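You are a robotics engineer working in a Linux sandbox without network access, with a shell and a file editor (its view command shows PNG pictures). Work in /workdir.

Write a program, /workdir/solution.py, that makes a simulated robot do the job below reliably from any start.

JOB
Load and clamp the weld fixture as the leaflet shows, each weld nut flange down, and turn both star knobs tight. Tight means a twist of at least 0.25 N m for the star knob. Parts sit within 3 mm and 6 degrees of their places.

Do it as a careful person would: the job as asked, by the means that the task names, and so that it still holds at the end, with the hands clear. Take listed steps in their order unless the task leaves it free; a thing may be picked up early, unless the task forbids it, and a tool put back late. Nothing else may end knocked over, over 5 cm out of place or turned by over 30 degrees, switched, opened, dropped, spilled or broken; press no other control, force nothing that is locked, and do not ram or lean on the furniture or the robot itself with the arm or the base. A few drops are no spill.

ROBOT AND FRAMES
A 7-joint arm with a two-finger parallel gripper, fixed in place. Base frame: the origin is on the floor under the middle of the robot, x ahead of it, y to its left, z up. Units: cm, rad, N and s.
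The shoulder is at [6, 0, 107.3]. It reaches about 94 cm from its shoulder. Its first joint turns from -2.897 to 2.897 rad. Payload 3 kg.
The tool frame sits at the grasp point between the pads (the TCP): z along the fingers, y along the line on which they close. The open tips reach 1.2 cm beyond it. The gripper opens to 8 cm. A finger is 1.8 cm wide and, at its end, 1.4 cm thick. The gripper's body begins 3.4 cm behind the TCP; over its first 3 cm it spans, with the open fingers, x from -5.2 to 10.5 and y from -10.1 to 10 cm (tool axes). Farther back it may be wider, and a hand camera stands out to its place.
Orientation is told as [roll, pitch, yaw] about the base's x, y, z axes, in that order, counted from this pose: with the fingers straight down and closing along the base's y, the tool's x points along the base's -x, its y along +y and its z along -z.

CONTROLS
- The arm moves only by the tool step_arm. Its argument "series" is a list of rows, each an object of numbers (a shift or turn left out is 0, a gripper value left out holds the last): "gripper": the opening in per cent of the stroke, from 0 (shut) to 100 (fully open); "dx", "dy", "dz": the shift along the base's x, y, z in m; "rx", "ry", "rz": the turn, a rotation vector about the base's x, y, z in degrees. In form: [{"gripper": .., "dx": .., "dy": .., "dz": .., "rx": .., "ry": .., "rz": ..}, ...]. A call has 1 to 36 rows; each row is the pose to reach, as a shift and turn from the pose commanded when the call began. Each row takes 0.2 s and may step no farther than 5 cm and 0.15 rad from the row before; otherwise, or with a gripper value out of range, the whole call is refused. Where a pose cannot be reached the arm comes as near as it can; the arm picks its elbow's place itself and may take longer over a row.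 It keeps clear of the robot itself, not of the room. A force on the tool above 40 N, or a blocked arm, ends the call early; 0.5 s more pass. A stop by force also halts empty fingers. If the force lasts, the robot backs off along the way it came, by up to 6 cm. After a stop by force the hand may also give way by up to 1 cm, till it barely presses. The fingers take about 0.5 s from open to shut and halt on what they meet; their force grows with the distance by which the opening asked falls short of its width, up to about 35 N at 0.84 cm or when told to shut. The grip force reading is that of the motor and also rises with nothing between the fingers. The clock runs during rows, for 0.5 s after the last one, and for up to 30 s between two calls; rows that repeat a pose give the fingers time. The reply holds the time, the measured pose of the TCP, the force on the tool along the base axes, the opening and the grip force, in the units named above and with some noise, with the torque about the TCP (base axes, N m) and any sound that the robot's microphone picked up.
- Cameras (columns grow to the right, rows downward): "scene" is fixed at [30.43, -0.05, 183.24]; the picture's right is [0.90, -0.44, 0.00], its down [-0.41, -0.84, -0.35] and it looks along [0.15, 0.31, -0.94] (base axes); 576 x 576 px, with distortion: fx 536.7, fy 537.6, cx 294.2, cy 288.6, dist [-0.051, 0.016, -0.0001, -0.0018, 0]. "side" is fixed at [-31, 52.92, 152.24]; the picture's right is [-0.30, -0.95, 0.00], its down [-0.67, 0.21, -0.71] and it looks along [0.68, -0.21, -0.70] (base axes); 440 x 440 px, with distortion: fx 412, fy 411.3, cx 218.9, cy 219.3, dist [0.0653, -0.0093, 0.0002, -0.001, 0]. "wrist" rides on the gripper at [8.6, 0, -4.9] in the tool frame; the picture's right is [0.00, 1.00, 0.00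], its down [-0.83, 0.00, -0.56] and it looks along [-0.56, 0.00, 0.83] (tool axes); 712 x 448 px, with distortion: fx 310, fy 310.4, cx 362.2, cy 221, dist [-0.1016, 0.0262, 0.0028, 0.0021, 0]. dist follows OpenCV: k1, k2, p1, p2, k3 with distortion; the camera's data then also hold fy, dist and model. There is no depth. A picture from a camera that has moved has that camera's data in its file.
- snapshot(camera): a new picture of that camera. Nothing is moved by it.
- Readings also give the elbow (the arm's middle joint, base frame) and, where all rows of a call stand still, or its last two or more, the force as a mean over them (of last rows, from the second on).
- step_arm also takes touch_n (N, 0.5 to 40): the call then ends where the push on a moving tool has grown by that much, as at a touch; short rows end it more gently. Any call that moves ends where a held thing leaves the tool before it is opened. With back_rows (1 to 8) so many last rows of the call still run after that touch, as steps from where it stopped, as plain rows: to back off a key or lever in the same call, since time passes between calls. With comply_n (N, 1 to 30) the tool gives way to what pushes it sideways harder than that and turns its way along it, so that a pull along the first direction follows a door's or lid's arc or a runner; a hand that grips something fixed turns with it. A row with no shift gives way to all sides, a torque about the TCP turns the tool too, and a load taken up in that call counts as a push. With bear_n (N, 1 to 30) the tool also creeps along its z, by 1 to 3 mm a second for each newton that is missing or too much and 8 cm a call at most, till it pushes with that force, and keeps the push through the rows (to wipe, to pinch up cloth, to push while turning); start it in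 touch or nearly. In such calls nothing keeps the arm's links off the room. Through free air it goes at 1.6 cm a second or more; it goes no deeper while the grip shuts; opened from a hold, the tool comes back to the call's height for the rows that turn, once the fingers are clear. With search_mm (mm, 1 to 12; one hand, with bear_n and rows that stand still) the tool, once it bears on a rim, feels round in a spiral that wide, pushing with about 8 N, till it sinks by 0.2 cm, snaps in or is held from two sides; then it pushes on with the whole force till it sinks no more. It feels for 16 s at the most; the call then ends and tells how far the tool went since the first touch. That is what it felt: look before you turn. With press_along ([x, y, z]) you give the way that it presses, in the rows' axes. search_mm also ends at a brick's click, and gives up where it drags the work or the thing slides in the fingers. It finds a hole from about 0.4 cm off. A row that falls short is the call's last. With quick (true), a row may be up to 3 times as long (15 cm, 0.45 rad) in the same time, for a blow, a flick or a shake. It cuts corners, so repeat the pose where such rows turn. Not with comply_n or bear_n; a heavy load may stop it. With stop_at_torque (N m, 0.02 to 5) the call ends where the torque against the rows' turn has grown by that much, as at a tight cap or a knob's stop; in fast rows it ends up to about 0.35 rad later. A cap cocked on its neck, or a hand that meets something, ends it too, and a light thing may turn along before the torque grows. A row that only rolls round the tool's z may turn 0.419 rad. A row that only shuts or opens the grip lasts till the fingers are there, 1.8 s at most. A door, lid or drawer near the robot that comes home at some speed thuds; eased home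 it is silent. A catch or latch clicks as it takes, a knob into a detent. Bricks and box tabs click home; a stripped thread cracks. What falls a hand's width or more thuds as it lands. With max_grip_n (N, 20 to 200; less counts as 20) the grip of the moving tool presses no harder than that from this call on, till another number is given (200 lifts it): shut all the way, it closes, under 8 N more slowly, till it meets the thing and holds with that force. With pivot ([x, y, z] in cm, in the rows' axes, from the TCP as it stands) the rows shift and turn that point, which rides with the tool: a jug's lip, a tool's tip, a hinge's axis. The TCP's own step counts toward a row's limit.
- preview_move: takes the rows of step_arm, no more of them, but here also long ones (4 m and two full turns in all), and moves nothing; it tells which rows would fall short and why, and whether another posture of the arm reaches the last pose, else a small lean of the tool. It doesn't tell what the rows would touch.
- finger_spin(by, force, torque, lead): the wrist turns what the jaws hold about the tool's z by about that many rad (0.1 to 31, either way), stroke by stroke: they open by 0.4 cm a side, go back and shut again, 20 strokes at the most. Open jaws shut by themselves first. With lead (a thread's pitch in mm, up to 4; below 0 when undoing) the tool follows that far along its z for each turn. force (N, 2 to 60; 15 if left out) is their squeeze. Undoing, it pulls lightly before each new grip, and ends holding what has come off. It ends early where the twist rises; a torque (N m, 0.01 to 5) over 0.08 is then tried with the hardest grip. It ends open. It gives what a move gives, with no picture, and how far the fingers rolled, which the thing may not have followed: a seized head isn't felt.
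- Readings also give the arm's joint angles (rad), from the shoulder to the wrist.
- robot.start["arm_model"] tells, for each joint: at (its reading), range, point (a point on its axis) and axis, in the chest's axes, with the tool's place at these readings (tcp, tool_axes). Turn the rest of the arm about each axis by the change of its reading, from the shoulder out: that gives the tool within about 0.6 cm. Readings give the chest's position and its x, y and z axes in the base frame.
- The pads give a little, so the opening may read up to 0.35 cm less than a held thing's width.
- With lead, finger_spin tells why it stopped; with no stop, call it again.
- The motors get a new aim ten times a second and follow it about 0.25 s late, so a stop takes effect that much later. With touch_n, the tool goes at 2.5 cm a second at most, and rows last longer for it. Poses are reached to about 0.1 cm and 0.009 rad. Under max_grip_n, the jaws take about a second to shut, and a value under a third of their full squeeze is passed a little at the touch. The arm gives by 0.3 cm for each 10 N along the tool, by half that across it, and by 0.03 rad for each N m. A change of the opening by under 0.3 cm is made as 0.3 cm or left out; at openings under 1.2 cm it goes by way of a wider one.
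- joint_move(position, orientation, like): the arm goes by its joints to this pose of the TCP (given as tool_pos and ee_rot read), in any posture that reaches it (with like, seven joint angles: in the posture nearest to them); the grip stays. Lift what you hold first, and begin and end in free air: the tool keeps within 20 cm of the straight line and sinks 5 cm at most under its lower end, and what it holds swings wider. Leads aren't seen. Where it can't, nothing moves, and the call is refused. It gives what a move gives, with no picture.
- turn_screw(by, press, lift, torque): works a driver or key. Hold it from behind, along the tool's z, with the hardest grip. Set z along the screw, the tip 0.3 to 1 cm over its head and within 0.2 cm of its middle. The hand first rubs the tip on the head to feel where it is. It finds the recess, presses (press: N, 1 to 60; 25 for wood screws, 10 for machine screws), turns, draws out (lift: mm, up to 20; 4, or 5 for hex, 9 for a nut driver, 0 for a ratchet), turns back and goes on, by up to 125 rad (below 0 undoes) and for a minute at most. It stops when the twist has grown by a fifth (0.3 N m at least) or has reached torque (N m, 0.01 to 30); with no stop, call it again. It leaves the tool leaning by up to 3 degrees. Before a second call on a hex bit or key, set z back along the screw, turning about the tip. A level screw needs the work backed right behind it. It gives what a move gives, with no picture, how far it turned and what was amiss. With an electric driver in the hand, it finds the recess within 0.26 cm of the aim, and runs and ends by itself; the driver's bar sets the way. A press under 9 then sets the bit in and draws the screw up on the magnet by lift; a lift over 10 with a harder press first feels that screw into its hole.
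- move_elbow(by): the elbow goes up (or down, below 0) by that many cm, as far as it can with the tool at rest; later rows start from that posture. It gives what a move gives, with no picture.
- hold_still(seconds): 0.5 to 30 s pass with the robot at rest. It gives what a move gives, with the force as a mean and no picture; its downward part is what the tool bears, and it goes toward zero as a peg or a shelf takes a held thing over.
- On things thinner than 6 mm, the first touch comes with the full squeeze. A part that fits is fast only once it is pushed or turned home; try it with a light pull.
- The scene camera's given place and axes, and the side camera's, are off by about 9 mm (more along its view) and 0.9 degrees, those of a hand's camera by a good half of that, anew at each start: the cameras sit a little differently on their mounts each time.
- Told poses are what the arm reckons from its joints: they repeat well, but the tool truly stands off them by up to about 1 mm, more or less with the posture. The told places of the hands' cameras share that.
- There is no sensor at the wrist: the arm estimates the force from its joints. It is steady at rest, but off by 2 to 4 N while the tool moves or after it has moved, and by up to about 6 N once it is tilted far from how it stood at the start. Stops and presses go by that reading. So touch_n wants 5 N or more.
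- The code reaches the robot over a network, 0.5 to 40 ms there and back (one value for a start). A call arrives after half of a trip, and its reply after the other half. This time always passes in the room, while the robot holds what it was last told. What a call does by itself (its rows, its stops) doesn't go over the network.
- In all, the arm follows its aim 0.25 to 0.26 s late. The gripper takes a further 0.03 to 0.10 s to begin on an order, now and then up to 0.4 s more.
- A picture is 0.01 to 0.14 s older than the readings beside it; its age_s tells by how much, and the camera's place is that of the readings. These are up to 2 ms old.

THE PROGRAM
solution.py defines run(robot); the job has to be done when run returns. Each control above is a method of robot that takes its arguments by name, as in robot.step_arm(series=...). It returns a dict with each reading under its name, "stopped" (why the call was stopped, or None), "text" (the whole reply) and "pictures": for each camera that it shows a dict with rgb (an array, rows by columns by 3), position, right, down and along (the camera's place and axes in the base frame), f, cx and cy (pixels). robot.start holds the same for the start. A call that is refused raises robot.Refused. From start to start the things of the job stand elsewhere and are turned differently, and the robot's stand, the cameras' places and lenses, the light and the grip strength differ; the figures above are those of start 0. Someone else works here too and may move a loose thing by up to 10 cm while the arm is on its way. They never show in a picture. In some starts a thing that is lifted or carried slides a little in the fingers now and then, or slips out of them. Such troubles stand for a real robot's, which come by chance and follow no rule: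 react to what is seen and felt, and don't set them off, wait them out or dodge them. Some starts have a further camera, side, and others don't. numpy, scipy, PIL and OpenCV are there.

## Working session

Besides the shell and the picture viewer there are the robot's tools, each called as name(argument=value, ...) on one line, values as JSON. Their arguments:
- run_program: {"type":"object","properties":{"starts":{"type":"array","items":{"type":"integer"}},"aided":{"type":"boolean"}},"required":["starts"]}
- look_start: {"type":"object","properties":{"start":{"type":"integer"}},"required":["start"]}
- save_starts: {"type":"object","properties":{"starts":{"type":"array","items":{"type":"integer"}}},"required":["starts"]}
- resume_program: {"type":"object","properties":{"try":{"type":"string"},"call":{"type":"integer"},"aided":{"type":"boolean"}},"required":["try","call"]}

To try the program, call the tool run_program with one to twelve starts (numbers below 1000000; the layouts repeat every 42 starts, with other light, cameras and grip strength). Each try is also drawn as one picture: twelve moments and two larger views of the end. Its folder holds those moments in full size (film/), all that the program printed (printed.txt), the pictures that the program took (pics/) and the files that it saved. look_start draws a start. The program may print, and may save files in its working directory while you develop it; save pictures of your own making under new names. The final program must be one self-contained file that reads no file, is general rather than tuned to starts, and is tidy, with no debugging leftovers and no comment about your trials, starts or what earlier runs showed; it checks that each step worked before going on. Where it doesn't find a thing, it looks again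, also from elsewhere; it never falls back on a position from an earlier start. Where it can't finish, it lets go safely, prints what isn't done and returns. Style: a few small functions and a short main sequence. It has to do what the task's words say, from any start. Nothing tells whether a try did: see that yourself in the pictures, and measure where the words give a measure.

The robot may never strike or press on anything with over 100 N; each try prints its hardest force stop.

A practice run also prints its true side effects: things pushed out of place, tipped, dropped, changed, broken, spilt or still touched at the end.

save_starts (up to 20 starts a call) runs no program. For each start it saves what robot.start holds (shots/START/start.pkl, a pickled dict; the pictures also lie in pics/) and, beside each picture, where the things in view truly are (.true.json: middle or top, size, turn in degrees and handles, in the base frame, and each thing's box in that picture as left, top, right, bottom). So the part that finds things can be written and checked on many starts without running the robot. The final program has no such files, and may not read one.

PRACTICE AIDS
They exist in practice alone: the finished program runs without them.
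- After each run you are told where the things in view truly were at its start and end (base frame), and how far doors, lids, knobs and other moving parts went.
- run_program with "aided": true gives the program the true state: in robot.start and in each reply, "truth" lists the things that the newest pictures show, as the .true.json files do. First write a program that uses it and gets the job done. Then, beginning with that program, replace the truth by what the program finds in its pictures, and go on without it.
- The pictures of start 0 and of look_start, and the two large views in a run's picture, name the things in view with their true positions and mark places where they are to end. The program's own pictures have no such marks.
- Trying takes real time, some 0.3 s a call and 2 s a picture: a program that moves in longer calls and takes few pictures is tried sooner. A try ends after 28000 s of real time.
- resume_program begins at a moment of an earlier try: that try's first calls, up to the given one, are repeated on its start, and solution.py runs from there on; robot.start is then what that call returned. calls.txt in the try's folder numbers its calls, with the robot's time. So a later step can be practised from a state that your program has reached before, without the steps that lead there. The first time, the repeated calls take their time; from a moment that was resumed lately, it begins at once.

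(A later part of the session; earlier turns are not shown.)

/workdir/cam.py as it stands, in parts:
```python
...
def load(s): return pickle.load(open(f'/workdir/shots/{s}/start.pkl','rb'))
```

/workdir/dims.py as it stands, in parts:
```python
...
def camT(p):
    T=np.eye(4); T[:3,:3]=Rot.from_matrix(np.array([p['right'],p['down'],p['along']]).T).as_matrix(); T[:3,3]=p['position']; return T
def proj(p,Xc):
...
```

View /workdir/v/a.png

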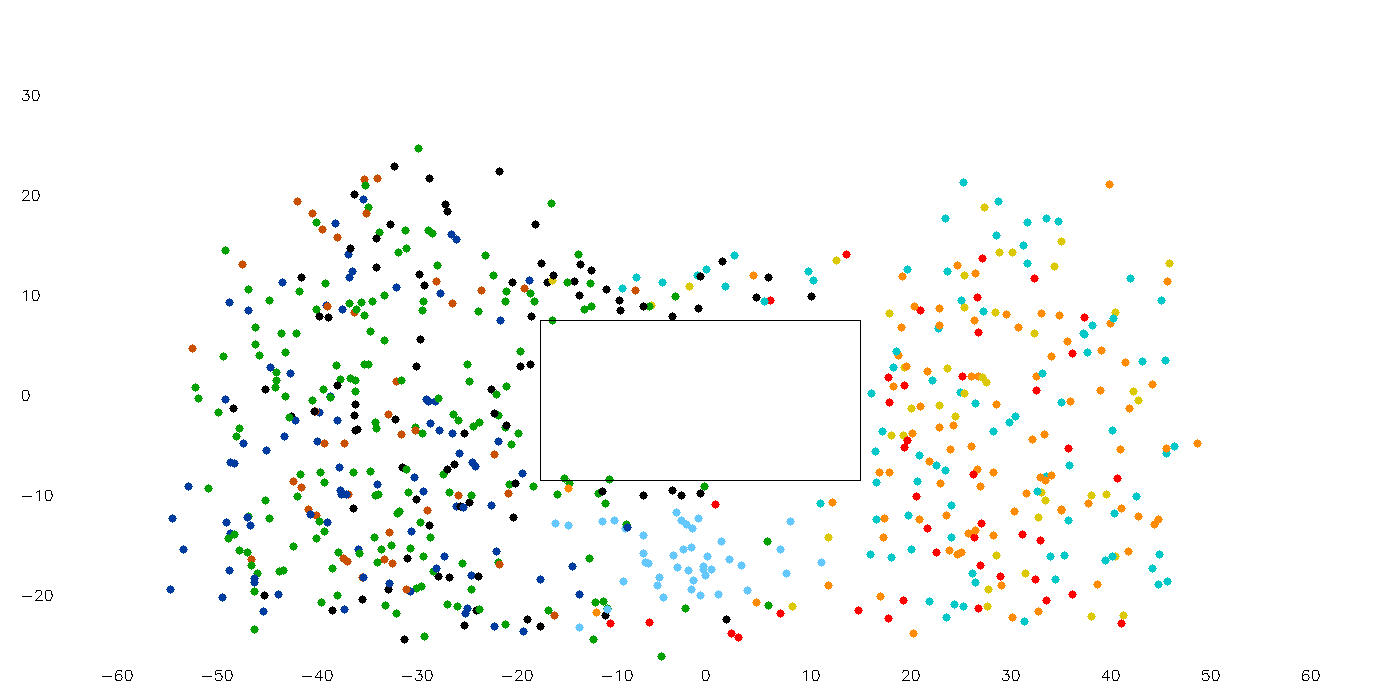

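```bash
cd /workdir; mkdir -p src; cat > src/10_geometry.py <<'E'
"""Load and clamp the weld fixture as its leaflet shows.

Every thing has a small solid model (cm). Colours tell roughly where it is, and the model's
edges are then fitted to the hand camera's picture. Poses are 4x4 matrices in the base frame.
"""
import itertools
from dataclasses import dataclass

import cv2
import numpy as np
from scipy.optimize import least_squares
from scipy.spatial import ConvexHull
from scipy.spatial.transform import Rotation

inv, norm, PI = np.linalg.inv, np.linalg.norm, np.pi
SIDES = (-1, 1)
BENCH = 74.0                        # height of the bench top
SHOULDER = np.array([6, 0, 107.3])


# ---------------------------------------------------------------- geometry

def pose(shift=(0, 0, 0), turn=(0, 0, 0)):
    T = np.eye(4)
    T[:3, :3], T[:3, 3] = Rotation.from_rotvec(turn).as_matrix(), shift
    return T


def spin(angle):
    return pose(turn=(0, 0, angle))


def rise(height):
    return pose((0, 0, height))


def turn_of(T):
    return Rotation.from_matrix(T[:3, :3]).as_rotvec()


def apply(T, points):
    return np.asarray(points) @ T[:3, :3].T + T[:3, 3]


def box(xs, ys, zs):
    return np.array(list(itertools.product(xs, ys, zs)), float)


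def bar(xs, profile):
    return np.array([(x, y, z) for x in xs for y, z in profile], float)


def lathe(x, y, *profile, n=20):
    """A round body about an upright axis, from (radius, height) pairs."""
    a = np.arange(n) * 2 * PI / n
    return np.vstack([np.c_[x + r * np.cos(a), y + r * np.sin(a), np.full(n, z)] for r, z in profile])


def edge_samples(a, b, normals):
    """Rows of point, direction, the two faces' normals and length, along the edge from a to b."""
    length = norm(b - a)
    n = max(1, round(length / (0.25 if length < 10 else 0.5)))
    return [np.r_[a + (b - a) * (k + 0.5) / n, (b - a) / length, normals, length / n] for k in range(n)]


class Shape:
    """A union of convex solids, each given by its corners, with the rims of its holes."""

    def __init__(self, solids, rims=()):
        self.solids, self.planes, edges, skin = solids, [], [], []
        for points in solids:
            hull = ConvexHull(points)
            self.planes.append(np.unique(hull.equations.round(4), axis=0))
            for i, corners in enumerate(hull.simplices):
                a, b, c = points[corners]
                n, m = int(norm(b - a) / 0.7) + 2, int(norm(c - a) / 0.7) + 2
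                skin += [a + s * (b - a) + t * (c - a)
                         for s in np.linspace(0, 1, n) for t in np.linspace(0, 1, m) if s + t < 1.001]
                for k, j in enumerate(hull.neighbors[i]):
                    normals = hull.equations[[i, j], :3]
                    if i < j and normals[0] @ normals[1] < 0.9999:
                        edges += edge_samples(*points[np.delete(corners, k)], normals.ravel())
        edges = np.array(edges)
        across = 0.02 * (edges[:, 6:9] - edges[:, 9:12])
        edges = list(edges[~(self.holds(edges[:, :3] + across) | self.holds(edges[:, :3] - across))])
        for rim in rims:
            for a, b in zip(rim, np.roll(rim, 1, axis=0)):
                edges += edge_samples(a, b, [0, 0, 1, 0, 0, -1])
        self.edges = np.array(edges)
        self.corners = np.vstack(solids)
        self.middle = (self.corners.min(0) + self.corners.max(0)) / 2
        self.radius = norm(self.corners - self.middle, axis=1).max()
        skin = np.vstack([self.edges[:, :3], skin])
        self.skin = skin[np.unique(np.round(skin / 0.25), axis=0, return_index=True)[1]]

    def holds(self, points):
        return np.any([(points @ p[:, :3].T + p[:, 3]).max(1) < -1e-3 for p in self.planes], axis=0)

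    def hides(self, points, eye):
        hidden = np.zeros(len(points), bool)
        for p in self.planes:
            start = points @ p[:, :3].T + p[:, 3] + 0.02
            slope = (eye - points) @ p[:, :3].T + 1e-9
            t = -start / slope
            hidden |= np.where(slope < 0, t, 0).max(1).clip(0) < np.where(slope > 0, t, 1).min(1)
        return hidden

    def outline(self, eye):
        """The silhouette and the sharp edges, as seen from eye."""
        e = self.edges
        faces = [np.sum(e[:, k:k + 3] * (eye - e[:, :3]), axis=1) > 0 for k in (6, 9)]
        sharp = np.sum(e[:, 6:9] * e[:, 9:12], axis=1) < 0.6
        e = e[(faces[0] != faces[1]) | (faces[0] & sharp)]
        return e[~self.hides(e[:, :3], eye)]


# ---------------------------------------------------------------- the things
# The fixture's frame lies on the bench under the pocket: x along the rail, y toward the studs.

def channel(length, height):
    return ([bar((-length, length), [(-2.08, 1.15), (2.08, 1.15), (1.96, height), (-1.96, height)])]
            + [box((-length, length), (s * 1.86, s * 2.08), (0, 1.15)) for s in SIDES])


def fixture_half(s):
    return [box((s * 2.07, s * 9.1), (-1.5, 1.5), (1.25, 3.9)),
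            box((s * 9.1, s * 11.5), (-1.5, 1.5), (1.25, 3.5)),
            box((s * 11.5, s * 14.2), (-1.5, 1.5), (1.25, 3.9)),
            box((-2.03, 2.03), (s * 1.56, s * 1.9), (1.25, 1.88)),
            box((s * 3.8, s * 7.8), (-5.8, -3), (1.25, 2.4)),
            box((s * 11.4, s * 14.2), (5.8, 7.6), (1.25, 4.1)),
            lathe(s * 12.8, 4.2, (0.4, 1.25), (0.4, 6.25), (0.3, 6.45), n=12),
            *[box((s * x, s * (x + 0.3)), (5.8, 7.6), (4.1, 4.8)) for x in (11.4, 13.9)],
            *[lathe(s * x, 0, (0.41, 3.9), (0.41, 5.45), (0.2, 5.7), n=12) for x in (4.3, 7.3)],
            *[lathe(s * x, -4, (0.3, 2.4), (0.3, 3.45), (0.18, 3.65), n=12) for x in (4.9, 6.7)],
            *[lathe(s * x, y, (0.6, 1.25), (0.6, 1.85), n=12) for x, y in ((14.8, -6.4), (9.5, 7))]]


SHAPES = {
    "fixture": Shape([box((-16, 16), (-7.6, 8.4), (0, 1.25)), *fixture_half(-1), *fixture_half(1)],
                     [lathe(s * 10.3, 0, (0.63, 3.5)) for s in SIDES]),
    "leaflet": Shape([bar((-21, 21), [(0, 0), (14.9, 27.9), (15.2, 27.7), (0.3, 0)])]),
    "holder": Shape([box((-5, 5), (-2.2, 2.2), (0, 0.6))]
                    + [lathe(s * 2.25, 0, (1.2, 0.6), (1.2, 1.8)) for s in SIDES]),
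    "pin": Shape([lathe(0, 0, (0.59, 0), (0.59, 1.65)), lathe(0, 0, (1, 1.65), (1, 2)),
                  lathe(0, 0, (0.6, 2), (0.6, 4.22), (0.2, 5))]),
    "block": Shape([box((-1.97, 1.97), (-1.48, 1.48), (0, 2.57)),
                    lathe(0, 0, (0.4, 2.57), (0.4, 3.78), (0.2, 4.02), n=12)]),
    "pillar": Shape([bar((-14.2, 14.2), [(-1.78, 1.72), (1.78, 1.72), (1.68, 1.88), (-1.68, 1.88)])]
                    + [box((-14.2, 14.2), (s * 1.58, s * 1.78), (0, 1.72)) for s in SIDES]
                    + [box((-14.2, 14.2), (s * 1.78, s * 2.8), (0, 0.2)) for s in SIDES],
                    [lathe(x, 0, (0.63 if abs(x) > 10 else 0.46, 1.88))
                     for x in (-10.3, -7.3, -4.3, 0, 4.3, 7.3, 10.3)]),
    "doubler": Shape(channel(3, 1.35), [lathe(s * 1.5, 0, (0.44, 1.35)) for s in SIDES]),
    "nut": Shape([lathe(0, 0, (1.09, 0), (1.09, 0.2)), lathe(0, 0, (0.99, 0.2), (0.99, 1), n=6)],
                 [lathe(0, 0, (0.44, 1))]),
    "bracket": Shape(channel(1.7, 1.33) + [box((-1.39, 1.39), (1.88, 2.08), (1.33, 3.8))],
                     [lathe(0, 0, (0.44, 1.33))]),
    "cleat": Shape([box((-1.8, 1.8), (-1.6, 1.75), (0, 0.22)), box((-1.8, 1.8), (-1.6, -1.38), (0.22, 2.4))]
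                   + [bar((s * 1.6, s * 1.8), [(-1.38, 0.22), (0.85, 0.22), (-1.38, 2.22)]) for s in SIDES],
                   [lathe(s * 0.9, 0, (0.36, 0.22)) for s in SIDES]),
    "strap": Shape([bar((-1, 1), [(-5.38, 0), (3, 0), (3, 1.2), (-3.55, 1.2), (-5.38, 0.5)])],
                   [lathe(0, 0, (0.47, 1.2))]),
    "knob": Shape([lathe(0, 0, (0.9, 0), (0.9, 0.9))]
                  + [apply(spin(k * PI / 3), np.vstack([lathe(s * 1.2, 0, (0.76, 0.93), (0.76, 1.92), n=12)
                                                        for s in SIDES])) for k in range(3)],
                  [lathe(0, 0, (0.42, 2.12))]),
}


def hand_boxes(opening):
    """Lower and upper corners of boxes round the fingers, the gripper and the camera (tool frame)."""
    y = opening / 2
    fingers = [np.sort([(-w, s * y, z0), (w, s * (y + t), z1)], axis=0)
               for s in SIDES for w, t, z0, z1 in ((0.92, 1.42, -0.4, 1.2), (1.1, 2.7, -3.4, -0.4))]
    return np.array(fingers + [[(-3.6, -10.3, -12), (3.6, 10.3, -3.4)], [(3, -2.2, -10), (10.8, 2.2, -3.6)],
                               [(-5.5, -5.5, -30), (5.5, 5.5, -9)]])
E
cat > src/20_vision.py <<'E'


# ---------------------------------------------------------------- pictures

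LENS = np.array([[0, -0.8275, -0.5614, 8.6], [1, 0, 0, 0], [0, -0.5614, 0.8275, -4.9], [0, 0, 0, 1]])


class View:
    """A picture with its camera. mount is how the camera truly sits against its told pose."""

    def __init__(self, picture, mount=np.eye(4), opening=None):
        self.told = np.eye(4)
        self.told[:3] = np.transpose([picture[k] for k in ("right", "down", "along", "position")])
        self.camera = self.told @ mount
        self.tool = self.told @ inv(LENS)
        self.focal = np.array([picture["f"], picture.get("fy", picture["f"])])
        self.centre = np.array([picture["cx"], picture["cy"]])
        self.dist = np.array(picture.get("dist", np.zeros(5)), float)
        self.rgb = picture["rgb"].astype(np.float32)
        self.tone = cv2.GaussianBlur(np.sqrt(self.rgb + 8), (0, 0), 0.6)
        self.free = np.pad(np.ones(np.subtract(self.rgb.shape[:2], 8), np.uint8), 4)
        for corners in [] if opening is None else hand_boxes(opening)[:4]:
            self.paint(self.free, [apply(self.tool, box(*corners.T))], 0)

    def project(self, points):
        p = apply(inv(self.camera), points)
        x, y = (p[:, :2] / p[:, 2:].clip(0.5)).clip(-1.8, 1.8).T
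        k1, k2, p1, p2, k3 = self.dist
        r = x * x + y * y
        gain = 1 + r * (k1 + r * (k2 + r * k3))
        return np.c_[x * gain + 2 * p1 * x * y + p2 * (r + 2 * x * x),
                     y * gain + 2 * p2 * x * y + p1 * (r + 2 * y * y)] * self.focal + self.centre

    def on_level(self, pixels, z):
        """Where the pixels' rays meet the level z."""
        bent = (np.reshape(pixels, (-1, 1, 2)) - self.centre) / self.focal
        rays = np.insert(cv2.undistortPoints(bent, np.eye(3), self.dist)[:, 0], 2, 1, axis=1)
        rays, eye = rays @ self.camera[:3, :3].T, self.camera[:3, 3]
        return eye + rays * (z - eye[2]) / rays[:, 2:].clip(None, -0.01)

    def paint(self, mask, solids, value=1):
        for points in solids:
            cv2.fillConvexPoly(mask, cv2.convexHull(self.project(points).round().astype(np.int32)), value)
        return mask

    def shows(self, points):
        return lookup(self.free, self.project(points)) > 0

    def edges(self, shape, T, others=()):
        """The shape's edges that the picture can show, in the base frame: points, directions, lengths."""
        eye = self.camera[:3, 3]
        e = shape.outline(apply(inv(T), eye))
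        points = apply(T, e[:, :3])
        keep = self.shows(points)
        for other in others:
            back = inv(other.pose)
            keep[keep] = ~other.shape.hides(apply(back, points[keep]), apply(back, eye))
        return points[keep], e[keep, 3:6] @ T[:3, :3].T, e[keep, 12]

    def edge_offsets(self, pixels, normals, blur):
        """How far along each normal the nearest clear edge lies (px), and how clear it is (0 to 1)."""
        steps = np.arange(-int(6 * blur) - 4, int(6 * blur) + 5) / 2
        at = (pixels[:, None] + steps[:, None] * normals[:, None]).astype(np.float32)
        line = cv2.remap(self.tone, at, None, cv2.INTER_CUBIC, borderMode=cv2.BORDER_REPLICATE)
        slope = norm(line[:, 2:] - line[:, :-2], axis=2)
        before, here, after, steps = slope[:, :-2], slope[:, 1:-1], slope[:, 2:], steps[2:-2]
        peaks = here * ((here > before) & (here >= after))
        best = np.arange(len(at)), np.argmax(peaks.clip(0, 2) * np.exp(-0.5 * (steps / blur) ** 2), axis=1)
        bend = (before + after - 2 * here)[best].clip(None, -1e-3)
        offsets = steps[best[1]] + ((before - after)[best] / bend / 4).clip(-0.3, 0.3)
        return offsets, (peaks[best] - 0.2).clip(0, 1)


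def lookup(image, pixels):
    """The image's values at the pixels; 0 outside it."""
    u, v = np.moveaxis(np.round(pixels).astype(int), -1, 0)
    height, width = image.shape[:2]
    return image[v.clip(0, height - 1), u.clip(0, width - 1)] * ((u >= 0) & (u < width) & (v >= 0) & (v < height))


def normals_in(view, points, directions):
    """The edges' pixels, their normals, and the pixels per cm along them."""
    pixels = view.project(points)
    along = (view.project(points + 0.01 * directions) - pixels) * 100
    scale = norm(along, axis=1) + 1e-6
    return pixels, along[:, ::-1] * [-1, 1] / scale[:, None], scale


def fit(view, shape, start, slack, others=(), axes=np.eye(4), blurs=(3, 3, 2, 1.5, 1, 1)):
    """Move a shape till its edges meet the picture's; gives the pose and the share of edges met.

    slack is how far it may be expected to shift (cm) and turn (rad), along the given axes.
    """
    frame = pose(apply(start, shape.middle), turn_of(axes))
    state, T, score = np.zeros(6), start, 0.0
    for blur in blurs:
        points, directions, lengths = view.edges(shape, T, others)
        if len(points) < 12:
            return T, 0.0
        pixels, normals, scale = normals_in(view, points, directions)
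        offsets, clear = view.edge_offsets(pixels, normals, blur)
        size = (lengths * scale).clip(0, 4) / 4
        weight = size * clear / (1 + (offsets / (0.6 * blur)) ** 2) / blur ** 2
        arms = points - apply(T, shape.middle)
        moves = [*frame[:3, :3].T, *[np.cross(axis, arms) for axis in frame[:3, :3].T]]
        J = np.transpose([np.sum((view.project(points + 1e-3 * m) - pixels) * normals, axis=1) for m in moves]) * 1e3
        stiffness = 1 / np.square(slack)
        state = state + np.linalg.solve(J.T * weight @ J + np.diag(stiffness), J.T * weight @ offsets - stiffness * state)
        T = frame @ pose(state[:3], state[3:]) @ inv(frame) @ start
        score = np.average(clear * np.exp(-0.5 * offsets ** 2), weights=size)
    return T, score


def edge_maps(view):
    """For eight directions, how well each pixel lies on an edge that faces that way."""
    gx, gy = (cv2.Sobel(view.tone, -1, *d, scale=1 / 8) for d in ((1, 0), (0, 1)))
    slopes = [norm(gx * np.cos(a) + gy * np.sin(a), axis=2) for a in np.arange(8) * PI / 8]
    return [cv2.GaussianBlur((slopes[k] - slopes[k - 4]).clip(0, 0.8) * view.free, (0, 0), 1.3) for k in range(8)]


def slide(view, maps, shape, T, reach, others=()):
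    """Shift a shape by up to reach (cm) over the bench, to where its edges match best; gives match and pose."""
    points, directions, lengths = view.edges(shape, T, others)
    if len(points) < 12:
        return 0.0, T
    pixels, normals, scale = normals_in(view, points, directions)
    bins = np.round(np.arctan2(normals[:, 1], normals[:, 0]) * 8 / PI).astype(int) % 8
    middle = points.mean(0)
    r = int(reach * view.focal[0] / norm(middle - view.camera[:3, 3])) + 1
    match = np.zeros((2 * r + 1, 2 * r + 1), np.float32)
    weights = lengths * scale / np.sum(lengths * scale)
    for (u, v), k, weight in zip(pixels, bins, weights):
        match += weight * cv2.getRectSubPix(maps[k], match.shape, (u, v))
    _, best, _, at = cv2.minMaxLoc(match)
    return best, pose(view.on_level(view.project([middle]) + at - r, middle[2])[0] - middle) @ T


def plate_poses(view):
    """The two ways in which the fixture could stand on the largest teal patch within reach."""
    r, g, b = np.moveaxis(np.log(cv2.GaussianBlur(view.rgb, (0, 0), 1) + 6), 2, 0)
    teal = ((r - g < -0.4) & (b - g > -0.08) & (b - g < 0.32) & (g > 3.5)).astype(np.uint8)
    teal = cv2.morphologyEx(teal, cv2.MORPH_OPEN, np.ones((3, 3)))
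    labels = cv2.connectedComponents(cv2.dilate(teal, np.ones((9, 9))))[1][teal > 0]
    if len(labels) < 100:
        return []
    points = view.on_level(np.argwhere(teal)[:, ::-1], BENCH + 1.2)[:, :2]
    near = norm(points - SHOULDER[:2], axis=1) < 85
    if near.sum() < 100:
        return []
    middle, size, angle = cv2.minAreaRect(points[labels == np.bincount(labels[near]).argmax()].astype(np.float32))
    if not 10 < max(size) < 45:
        return []
    yaw = np.radians(angle + 90 * (size[1] > size[0]))
    return [pose((*middle, BENCH), (0, 0, yaw + k * PI)) @ pose((0, -0.4, 0)) for k in (0, 1)]


def calibrate(sightings):
    """The camera's mount and the fixture's pose that agree best with the fixture's (view, pose) sightings."""
    marks = box((-14, -5, 5, 14), (-6, 0, 7), (1, 4))

    def unpack(x):
        return pose(x[:3], x[3:6]), pose((*x[6:8], BENCH + x[8]), (0, 0, x[9]))

    def errors(x):
        mount, fixture = unpack(x)
        off = [apply(inv(view.told @ mount) @ fixture, marks) - apply(inv(view.camera) @ seen, marks)
               for view, seen in sightings]
        return np.r_[np.ravel(off) / 0.25, x[:3] / 0.4, x[3:6] / 0.012, x[8] / 0.06]

    first = sightings[0][1]
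    return unpack(least_squares(errors, np.r_[np.zeros(6), first[:2, 3], 0, turn_of(first)[2]], loss="soft_l1").x)
E
cat > src/30_arm.py <<'E'


# ---------------------------------------------------------------- the arm

DOWN = pose(turn=(0, PI, 0))        # fingers straight down, closing along y


def bearing(point):
    return np.arctan2(point[1] - SHOULDER[1], point[0] - SHOULDER[0])


def wrist_turn(T):
    """A tool pose's yaw against its bearing, in the range that the last joint covers."""
    M = T @ DOWN
    return (np.arctan2(M[1, 0] - M[0, 1], M[0, 0] + M[1, 1]) - bearing(T[:3, 3]) + 0.75 * PI) % (2 * PI) - 0.75 * PI


def stretch(T):
    """The least distance from the shoulder to the wrist with the tool at T."""
    x, y, z = apply(inv(T), SHOULDER)
    return np.hypot(np.hypot(x, y) - 8.8, z + 20.7)


def between(A, B, step):
    """Tool poses from A to B in a straight line, turning the way that the wrist allows."""
    ends = []
    for T in (A, B):
        yaw = wrist_turn(T) + bearing(T[:3, 3])
        ends.append(np.r_[T[:3, 3], turn_of(T @ DOWN @ spin(-yaw)), yaw])
    change = ends[1] - ends[0]
    n = int(max(norm(change[:3]) / step, norm(change[3:]) / 0.13)) + 1
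    return [pose(x[:3], x[3:6]) @ spin(x[6]) @ DOWN for x in np.linspace(*ends, n + 1)[1:]]


def aim(target, distance, yaw, lean):
    """The tool pose from which the hand camera looks at a point; lean tips the fingers away from the camera."""
    T = pose(target) @ spin(yaw) @ pose(turn=(0, -lean, 0)) @ DOWN
    return T @ pose(-apply(LENS, (0, 0, distance)))


class Arm:
    def __init__(self, robot):
        self.robot, self.mount = robot, np.eye(4)
        self.note(robot.start)

    def note(self, reply):
        self.reply, self.opening = reply, reply["gripper_width"]
        self.pose = pose(reply["tool_pos"], Rotation.from_euler("xyz", reply["ee_rot"]).as_rotvec()) @ DOWN
        return reply

    def rows(self, path):
        return [dict(zip(("dx", "dy", "dz", "rx", "ry", "rz"),
                         np.r_[(T - self.pose)[:3, 3] / 100, np.degrees(turn_of(T @ inv(self.pose)))].tolist()))
                for T in path]

    def move(self, *goals, opening=None, step=4.0, **options):
        """Go through the poses; tells whether the tool got to the last one unstopped."""
        path = [T for A, B in zip((self.pose, *goals), goals) for T in between(A, B, step)]
        for k in range(0, len(path), 22):
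            rows = self.rows(path[k:k + 22])
            if opening is not None:
                rows[0]["gripper"] = float(np.clip(opening / 8 * 100, 0, 100))
            if self.note(self.robot.step_arm(series=rows, **options))["stopped"]:
                return False
            if norm((path[k:k + 22][-1] - self.pose)[:3, 3]) > 1:
                return False
        return True

    def look(self):
        return View(self.robot.snapshot(camera="wrist")["pictures"]["wrist"], self.mount, self.opening)
E
cat > collect.py <<'E'

import pickle,time
FLAT=(2,2,0.02,1e-3,1e-3,0.2); FREE=(1,1,1,.04,.04,.04)
def run(robot):
    arm=Arm(robot); log=[]
    def look(tag):
        o=robot.snapshot(camera="wrist"); log.append((tag,o,arm.opening)); return View(o["pictures"]["wrist"],arm.mount,arm.opening)
    guess=[p for c in ('scene','side') if c in robot.start['pictures'] for p in plate_poses(View(robot.start['pictures'][c]))][0][:3,3]
    high=arm.pose.copy(); high[2,3]=max(high[2,3],108)
    arm.move(high,aim(guess,46,bearing(guess),-0.15))
    v=look('first'); fx=SHAPES['fixture']; maps=edge_maps(v)
    c=[fit(v,fx,slide(v,maps,fx,T,2)[1],FREE) for T in plate_poses(v)]
    F,sc=max(c,key=lambda x:x[1]); S=[(v,F)]; print('first',[round(x[1],2) for x in c],end=' ')
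    arm.mount,F=calibrate(S); yaw=turn_of(F)[2]+PI/2
    for y,d,dy,lean in ((0,24,-PI/2,-.1),(-1,24,0,-.4),(0,24,PI/2,-.1),(-2,24,PI,-.35)):
        ok=arm.move(aim(apply(F,(0,y,3)),d,yaw+dy,lean)); v=look('cal')
        T,sc=fit(v,fx,slide(v,edge_maps(v),fx,F,2.5)[1],FREE); print(ok,round(sc,2),end=' '); S.append((v,T)); arm.mount,F=calibrate(S)
    print(); print('mount',arm.mount[:3,3].round(2),np.degrees(turn_of(arm.mount)).round(2),'F',F[:3,3].round(2),np.degrees(turn_of(F))[2].round(2),'res',[np.abs((inv(F)@v.told@arm.mount@inv(v.camera)@T)[:3,3]).max().round(2) for v,T in S])
    for x,y in ((0,-13),(-35,-11),(-33,13),(0,10),(31,12),(33,-11)):
        T=aim(apply(F,(x,y+3,0)),32,yaw,-.25)
        while stretch(T)>70: T=pose(-np.r_[(T[:2,3]-SHOULDER[:2])/70,0])@T
        ok=arm.move(T); look('survey')
        if not ok: print('short',x,y,arm.reply['text'])
    pickle.dump(dict(log=log,F=F,mount=arm.mount,start=robot.start),open('log.pkl','wb'))
E
cat src/10* src/20* src/30* collect.py > solution.py; time python3 -c "import solution as s; print({k:(len(v.edges),len(v.skin)) for k,v in s.SHAPES.items()})"
```

```text
{'fixture': (2780, 8026), 'leaflet': (592, 8772), 'holder': (440, 918), 'pin': (520, 374), 'block': (248, 386), 'pillar': (742, 2784), 'doubler': (294, 404), 'nut': (122, 186), 'bracket': (279, 363), 'cleat': (218, 321), 'strap': (210, 397), 'knob': (404, 565)}
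real	0m1.255s
user	0m1.084s
sys	0m0.129s
```

run_program(starts=[0,3,8,26], aided=true)

```text
start 0: the program crashed; ended at 3 s after 2 calls; force stops 0; side effects: none; picture: runs/008_start0/film.png
truly, at the start (base frame, cm): backing block middle [28.2, 58.3, 76.0], turned -155.0 degrees; hinge pillar middle [32.8, 25.8, 74.9], turned 138.0 degrees; door stay bracket middle [79.1, 4.3, 75.9], turned -44.0 degrees; pilot pin middle [45.9, 54.5, 76.5], turned 100.0 degrees; hinge doubler middle [18.1, 56.3, 74.7], turned -23.0 degrees; angle cleat middle [52.6, 9.9, 75.2], turned -116.0 degrees; clamp strap middle [76.0, 26.6, 74.6], turned 25.0 degrees; pilot pin middle [27.4, 68.3, 76.5], turned -146.0 degrees; hinge doubler middle [13.0, 64.8, 74.7], turned -56.0 degrees; angle cleat middle [65.7, 0.8, 75.2], turned 57.0 degrees; clamp strap middle [69.6, 17.3, 74.6], turned -130.0 degrees; weld nut middle [25.0, 73.0, 74.5], turned 75.0 degrees; weld nut middle [42.5, 29.0, 74.5], turned 136.0 degrees; weld nut middle [30.6, 65.2, 74.5], turned -38.0 degrees; weld nut middle [28.9, 43.0, 74.5], turned -160.0 degrees; star knob middle [59.3, 17.6, 75.0], turned 64.0 degrees
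truly, at the end (base frame, cm): backing block middle [28.2, 58.3, 76.0], turned -155.0 degrees; hinge pillar middle [32.8, 25.8, 74.9], turned 138.0 degrees; door stay bracket middle [79.1, 4.3, 75.9], turned -44.0 degrees; pilot pin middle [45.9, 54.5, 76.5], turned 100.0 degrees; hinge doubler middle [18.1, 56.3, 74.7], turned -23.0 degrees; angle cleat middle [52.6, 9.9, 75.2], turned -116.0 degrees; clamp strap middle [76.0, 26.6, 74.6], turned 25.0 degrees; pilot pin middle [27.4, 68.3, 76.5], turned -146.0 degrees; hinge doubler middle [13.0, 64.8, 74.7], turned -56.0 degrees; angle cleat middle [65.7, 0.8, 75.2], turned 57.0 degrees; clamp strap middle [69.6, 17.3, 74.6], turned -130.0 degrees; weld nut middle [25.0, 73.0, 74.5], turned 75.0 degrees; weld nut middle [42.5, 29.0, 74.5], turned 136.0 degrees; weld nut middle [30.6, 65.2, 74.5], turned -38.0 degrees; weld nut middle [28.9, 43.0, 74.5], turned -160.0 degrees; star knob middle [59.3, 17.6, 75.0], turned 64.0 degrees
Traceback (most recent call last):
  File "solution.py", line 430, in run
    c=[fit(v,fx,slide(v,maps,fx,T,2)[1],FREE) for T in plate_poses(v)]
                ~~~~~^^^^^^^^^^^^^^^
  File "solution.py", line 310, in slide
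    match += weight * cv2.getRectSubPix(maps[k], match.shape, (u, v))
                      ~~~~~~~~~~~~~~~~~^^^^^^^^^^^^^^^^^^^^^^^^^^^^^^
cv2.error: OpenCV(4.12.0) /io/opencv/modules/imgproc/src/samplers.cpp:420: error: (-210:Unsupported format or combination of formats) Unsupported combination of input and output formats in function 'getRectSubPix'

start 3: the program crashed; ended at 3 s after 2 calls; force stops 0; side effects: none; picture: runs/008_start3/film.png
truly, at the start (base frame, cm): backing block middle [9.5, 52.9, 76.0], turned -30.0 degrees; hinge pillar middle [38.6, 25.9, 74.9], turned -60.0 degrees; door stay bracket middle [86.4, 19.2, 75.9], turned -20.0 degrees; pilot pin middle [12.9, 69.6, 76.5], turned 71.0 degrees; hinge doubler middle [9.3, 75.4, 74.7], turned -106.0 degrees; angle cleat middle [58.4, 5.6, 75.2], turned -4.0 degrees; clamp strap middle [61.5, 28.3, 74.6], turned 129.0 degrees; pilot pin middle [19.6, 51.0, 76.5], turned -79.0 degrees; hinge doubler middle [0.6, 71.8, 74.7], turned -12.0 degrees; angle cleat middle [79.3, 12.5, 75.2], turned -132.0 degrees; clamp strap middle [71.4, 20.8, 74.6], turned 94.0 degrees; weld nut middle [27.4, 53.9, 74.5], turned 173.0 degrees; weld nut middle [6.1, 59.1, 74.5], turned 137.0 degrees; weld nut middle [32.0, 76.6, 74.5], turned -80.0 degrees; weld nut middle [28.2, 81.7, 74.5], turned -66.0 degrees; star knob middle [73.3, 32.6, 75.0], turned 5.0 degrees
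truly, at the end (base frame, cm): backing block middle [9.5, 52.9, 76.0], turned -30.0 degrees; hinge pillar middle [38.6, 25.9, 74.9], turned -60.0 degrees; door stay bracket middle [86.4, 19.2, 75.9], turned -20.0 degrees; pilot pin middle [12.9, 69.6, 76.5], turned 71.0 degrees; hinge doubler middle [9.3, 75.4, 74.7], turned -106.0 degrees; angle cleat middle [58.4, 5.6, 75.2], turned -4.0 degrees; clamp strap middle [61.5, 28.3, 74.6], turned 129.0 degrees; pilot pin middle [19.6, 51.0, 76.5], turned -79.0 degrees; hinge doubler middle [0.6, 71.8, 74.7], turned -12.0 degrees; angle cleat middle [79.3, 12.5, 75.2], turned -132.0 degrees; clamp strap middle [71.4, 20.8, 74.6], turned 94.0 degrees; weld nut middle [27.4, 53.9, 74.5], turned 173.0 degrees; weld nut middle [6.1, 59.1, 74.5], turned 137.0 degrees; weld nut middle [32.0, 76.6, 74.5], turned -80.0 degrees; weld nut middle [28.2, 81.7, 74.5], turned -66.0 degrees; star knob middle [73.3, 32.6, 75.0], turned 5.0 degrees
Traceback (most recent call last):
  File "solution.py", line 430, in run
    c=[fit(v,fx,slide(v,maps,fx,T,2)[1],FREE) for T in plate_poses(v)]
                ~~~~~^^^^^^^^^^^^^^^
  File "solution.py", line 310, in slide
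    match += weight * cv2.getRectSubPix(maps[k], match.shape, (u, v))
                      ~~~~~~~~~~~~~~~~~^^^^^^^^^^^^^^^^^^^^^^^^^^^^^^
cv2.error: OpenCV(4.12.0) /io/opencv/modules/imgproc/src/samplers.cpp:420: error: (-210:Unsupported format or combination of formats) Unsupported combination of input and output formats in function 'getRectSubPix'

start 8: the program crashed; ended at 3 s after 2 calls; force stops 0; side effects: none; picture: runs/008_start8/film.png
truly, at the start (base frame, cm): backing block middle [4.1, 58.0, 76.0], turned 53.0 degrees; hinge pillar middle [25.6, 39.7, 74.9], turned 112.0 degrees; door stay bracket middle [71.5, 16.2, 75.9], turned 13.0 degrees; pilot pin middle [20.2, 78.7, 76.5], turned 1.0 degrees; hinge doubler middle [34.8, 75.8, 74.7], turned 31.0 degrees; angle cleat middle [73.0, 36.9, 75.2], turned 44.0 degrees; clamp strap middle [70.6, 28.2, 74.6], turned -136.0 degrees; pilot pin middle [22.9, 69.0, 77.1], turned 30.0 degrees; hinge doubler middle [32.1, 66.2, 74.7], turned 56.0 degrees; angle cleat middle [64.3, 40.8, 75.2], turned -96.0 degrees; clamp strap middle [55.0, 21.8, 74.6], turned -13.0 degrees; weld nut middle [8.7, 49.2, 74.5], turned 77.0 degrees; weld nut middle [25.3, 57.0, 74.5], turned 31.0 degrees; weld nut middle [10.1, 83.4, 74.5], turned -17.0 degrees; weld nut middle [16.6, 73.5, 74.5], turned 157.0 degrees; star knob middle [36.6, 20.4, 75.0], turned 80.0 degrees
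truly, at the end (base frame, cm): backing block middle [4.1, 58.0, 76.0], turned 53.0 degrees; hinge pillar middle [25.6, 39.7, 74.9], turned 112.0 degrees; door stay bracket middle [71.5, 16.2, 75.9], turned 13.0 degrees; pilot pin middle [20.2, 78.7, 76.5], turned 1.0 degrees; hinge doubler middle [34.8, 75.8, 74.7], turned 31.0 degrees; angle cleat middle [73.0, 36.9, 75.2], turned 44.0 degrees; clamp strap middle [70.6, 28.2, 74.6], turned -136.0 degrees; pilot pin middle [22.9, 69.0, 77.1], turned 30.0 degrees; hinge doubler middle [32.1, 66.2, 74.7], turned 56.0 degrees; angle cleat middle [64.3, 40.8, 75.2], turned -96.0 degrees; clamp strap middle [55.0, 21.8, 74.6], turned -13.0 degrees; weld nut middle [8.7, 49.2, 74.5], turned 77.0 degrees; weld nut middle [25.3, 57.0, 74.5], turned 31.0 degrees; weld nut middle [10.1, 83.4, 74.5], turned -17.0 degrees; weld nut middle [16.6, 73.5, 74.5], turned 157.0 degrees; star knob middle [36.6, 20.4, 75.0], turned 80.0 degrees
Traceback (most recent call last):
  File "solution.py", line 430, in run
    c=[fit(v,fx,slide(v,maps,fx,T,2)[1],FREE) for T in plate_poses(v)]
                ~~~~~^^^^^^^^^^^^^^^
  File "solution.py", line 310, in slide
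    match += weight * cv2.getRectSubPix(maps[k], match.shape, (u, v))
                      ~~~~~~~~~~~~~~~~~^^^^^^^^^^^^^^^^^^^^^^^^^^^^^^
cv2.error: OpenCV(4.12.0) /io/opencv/modules/imgproc/src/samplers.cpp:420: error: (-210:Unsupported format or combination of formats) Unsupported combination of input and output formats in function 'getRectSubPix'

start 26: the program crashed; ended at 3 s after 2 calls; force stops 0; side effects: none; picture: runs/008_start26/film.png
truly, at the start (base frame, cm): backing block middle [64.9, 24.9, 76.0], turned -103.0 degrees; hinge pillar middle [39.4, -7.4, 74.9], turned -118.0 degrees; door stay bracket middle [42.2, -25.3, 75.9], turned -89.0 degrees; pilot pin middle [34.5, 24.2, 76.5], turned 12.0 degrees; hinge doubler middle [45.0, 11.9, 74.7], turned 0.0 degrees; angle cleat middle [46.9, -46.2, 75.2], turned -89.0 degrees; clamp strap middle [61.1, -52.5, 74.6], turned 75.0 degrees; pilot pin middle [65.1, -6.7, 76.4], turned 111.0 degrees; hinge doubler middle [53.3, 14.5, 74.7], turned 47.0 degrees; angle cleat middle [42.3, -37.6, 75.2], turned 151.0 degrees; clamp strap middle [51.3, -59.1, 74.6], turned -60.0 degrees; weld nut middle [55.8, 24.6, 74.5], turned -78.0 degrees; weld nut middle [67.4, -1.4, 74.5], turned 122.0 degrees; weld nut middle [41.8, 20.1, 74.5], turned 29.0 degrees; weld nut middle [36.8, 15.8, 74.5], turned -167.0 degrees; star knob middle [48.6, -39.8, 75.0], turned 66.0 degrees
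truly, at the end (base frame, cm): backing block middle [64.9, 24.9, 76.0], turned -103.0 degrees; hinge pillar middle [39.4, -7.4, 74.9], turned -118.0 degrees; door stay bracket middle [42.2, -25.3, 75.9], turned -89.0 degrees; pilot pin middle [34.5, 24.2, 76.5], turned 12.0 degrees; hinge doubler middle [45.0, 11.9, 74.7], turned 0.0 degrees; angle cleat middle [46.9, -46.2, 75.2], turned -89.0 degrees; clamp strap middle [61.1, -52.5, 74.6], turned 75.0 degrees; pilot pin middle [65.1, -6.7, 76.4], turned 111.0 degrees; hinge doubler middle [53.3, 14.5, 74.7], turned 47.0 degrees; angle cleat middle [42.3, -37.6, 75.2], turned 151.0 degrees; clamp strap middle [51.3, -59.1, 74.6], turned -60.0 degrees; weld nut middle [55.8, 24.6, 74.5], turned -78.0 degrees; weld nut middle [67.4, -1.4, 74.5], turned 122.0 degrees; weld nut middle [41.8, 20.1, 74.5], turned 29.0 degrees; weld nut middle [36.8, 15.8, 74.5], turned -167.0 degrees; star knob middle [48.6, -39.8, 75.0], turned 66.0 degrees
Traceback (most recent call last):
  File "solution.py", line 430, in run
    c=[fit(v,fx,slide(v,maps,fx,T,2)[1],FREE) for T in plate_poses(v)]
                ~~~~~^^^^^^^^^^^^^^^
  File "solution.py", line 310, in slide
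    match += weight * cv2.getRectSubPix(maps[k], match.shape, (u, v))
                      ~~~~~~~~~~~~~~~~~^^^^^^^^^^^^^^^^^^^^^^^^^^^^^^
cv2.error: OpenCV(4.12.0) /io/opencv/modules/imgproc/src/samplers.cpp:420: error: (-210:Unsupported format or combination of formats) Unsupported combination of input and output formats in function 'getRectSubPix'
```

```bash
cd /workdir; sed -i 's/for a in np.arange(8) \* PI \/ 8\]/for a in np.arange(8, dtype=np.float32) * PI \/ 8]/' src/20_vision.py
cat src/10* src/20* src/30* collect.py > solution.py
cat > dev.py <<'E'
import json,cv2,numpy as np,pickle,glob,os
def loadpic(path):
    p=json.load(open(path[:-4]+'.json')); p['rgb']=cv2.imread(path)[...,::-1]; return p
def draw(view,items,z=2,roi=None):
    x0,y0,x1,y1=roi or (0,0,view.rgb.shape[1],view.rgb.shape[0])
    im=cv2.resize(view.rgb[y0:y1,x0:x1].astype(np.uint8),None,fx=z,fy=z,interpolation=cv2.INTER_CUBIC)[...,::-1].copy()
    for shape,T,*txt in items:
        P=view.edges(shape,T)[0]
        if not len(P): continue
        uv=(view.project(P)-[x0,y0]+.5)*z-.5
        for q in uv: cv2.circle(im,(int(round(q[0])),int(round(q[1]))),int(z>2),(255,0,255),-1)
        if txt: cv2.putText(im,txt[0],(int(uv[:,0].min()),int(uv[:,1].min())-3),0,.5,(0,255,255))
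    return im
def tile(ims,cols):
    h=max(i.shape[0] for i in ims); w=max(i.shape[1] for i in ims)
    ims=[cv2.copyMakeBorder(i,0,h-i.shape[0],0,w-i.shape[1],0) for i in ims]; ims+=[ims[0]*0]*(-len(ims)%cols)
    return np.vstack([np.hstack(ims[i:i+cols]) for i in range(0,len(ims),cols)])
E
python3 -c "
from solution import *
from dev import *
ims=[]
for s in (0,3,8,26):
    v=View(loadpic(f'runs/008_start{s}/pics/002_wrist.png'),opening=8); fx=SHAPES['fixture']; maps=edge_maps(v); t=time.time()
    c=[fit(v,fx,slide(v,maps,fx,T,2)[1],FREE) for T in plate_poses(v)]
    F,sc=max(c,key=lambda x:x[1]); print([x[1] for x in c],time.time()-t); m,F2=calibrate([(v,F)]); print(m[:3,3],F[:3,3],F2[:3,3])
    im=draw(v,[(fx,F)],1); im[v.free==0]//=2; ims.append(im)
cv2.imwrite('v/a.png',tile(ims,2))
"
```

```text
[np.float64(0.42418307634583746), np.float64(0.8424468073334114)] 0.18061017990112305
[ 0.0002199   0.0690321  -0.15142203] [51.19335911 35.65298772 73.89790247] [50.73073758 36.04017465 73.99645898]
[np.float64(0.3642740262528301), np.float64(0.6489269950649328)] 0.1903989315032959
[ 0.00166372  0.2010844  -1.07958826] [43.81946382 43.72455437 73.28973251] [42.91949529 43.06622328 73.99052678]
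[np.float64(0.3726552822610982), np.float64(0.7660420905539737)] 0.19465041160583496
[-3.69341534e-04 -1.41022649e-01  3.85664164e-01] [40.6212352  47.35304109 74.68290711] [40.28838503 46.97041896 74.00697367]
[np.float64(0.41603792211267787), np.float64(0.7810159621797319)] 0.20696139335632324
[ 0.00044891  0.11836115 -0.29657322] [ 56.09218582 -10.24372903  73.60032541] [ 56.24823243 -10.05753891  73.99403332]
```

View /workdir/v/a.png

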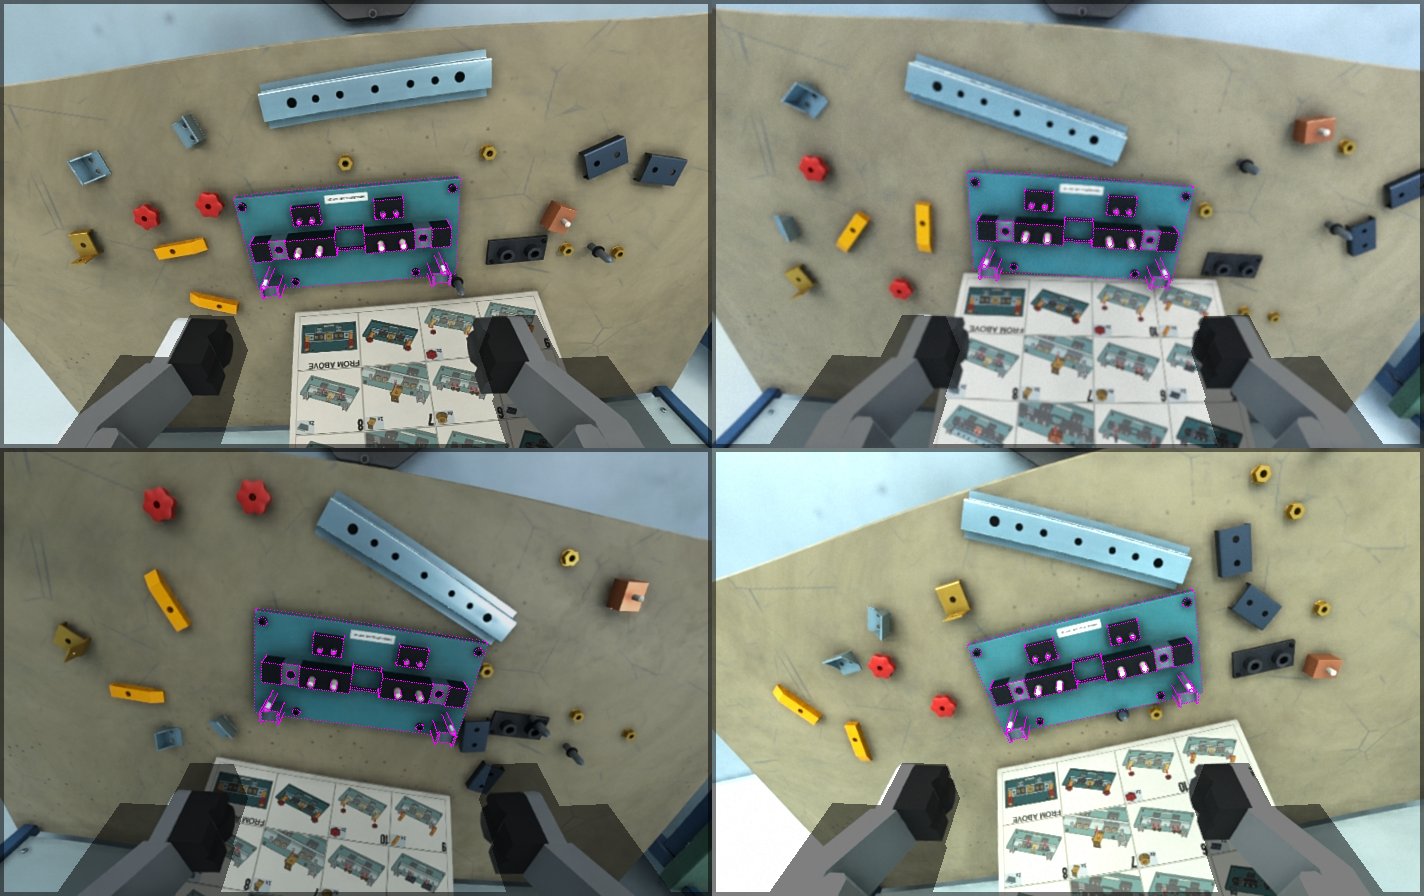

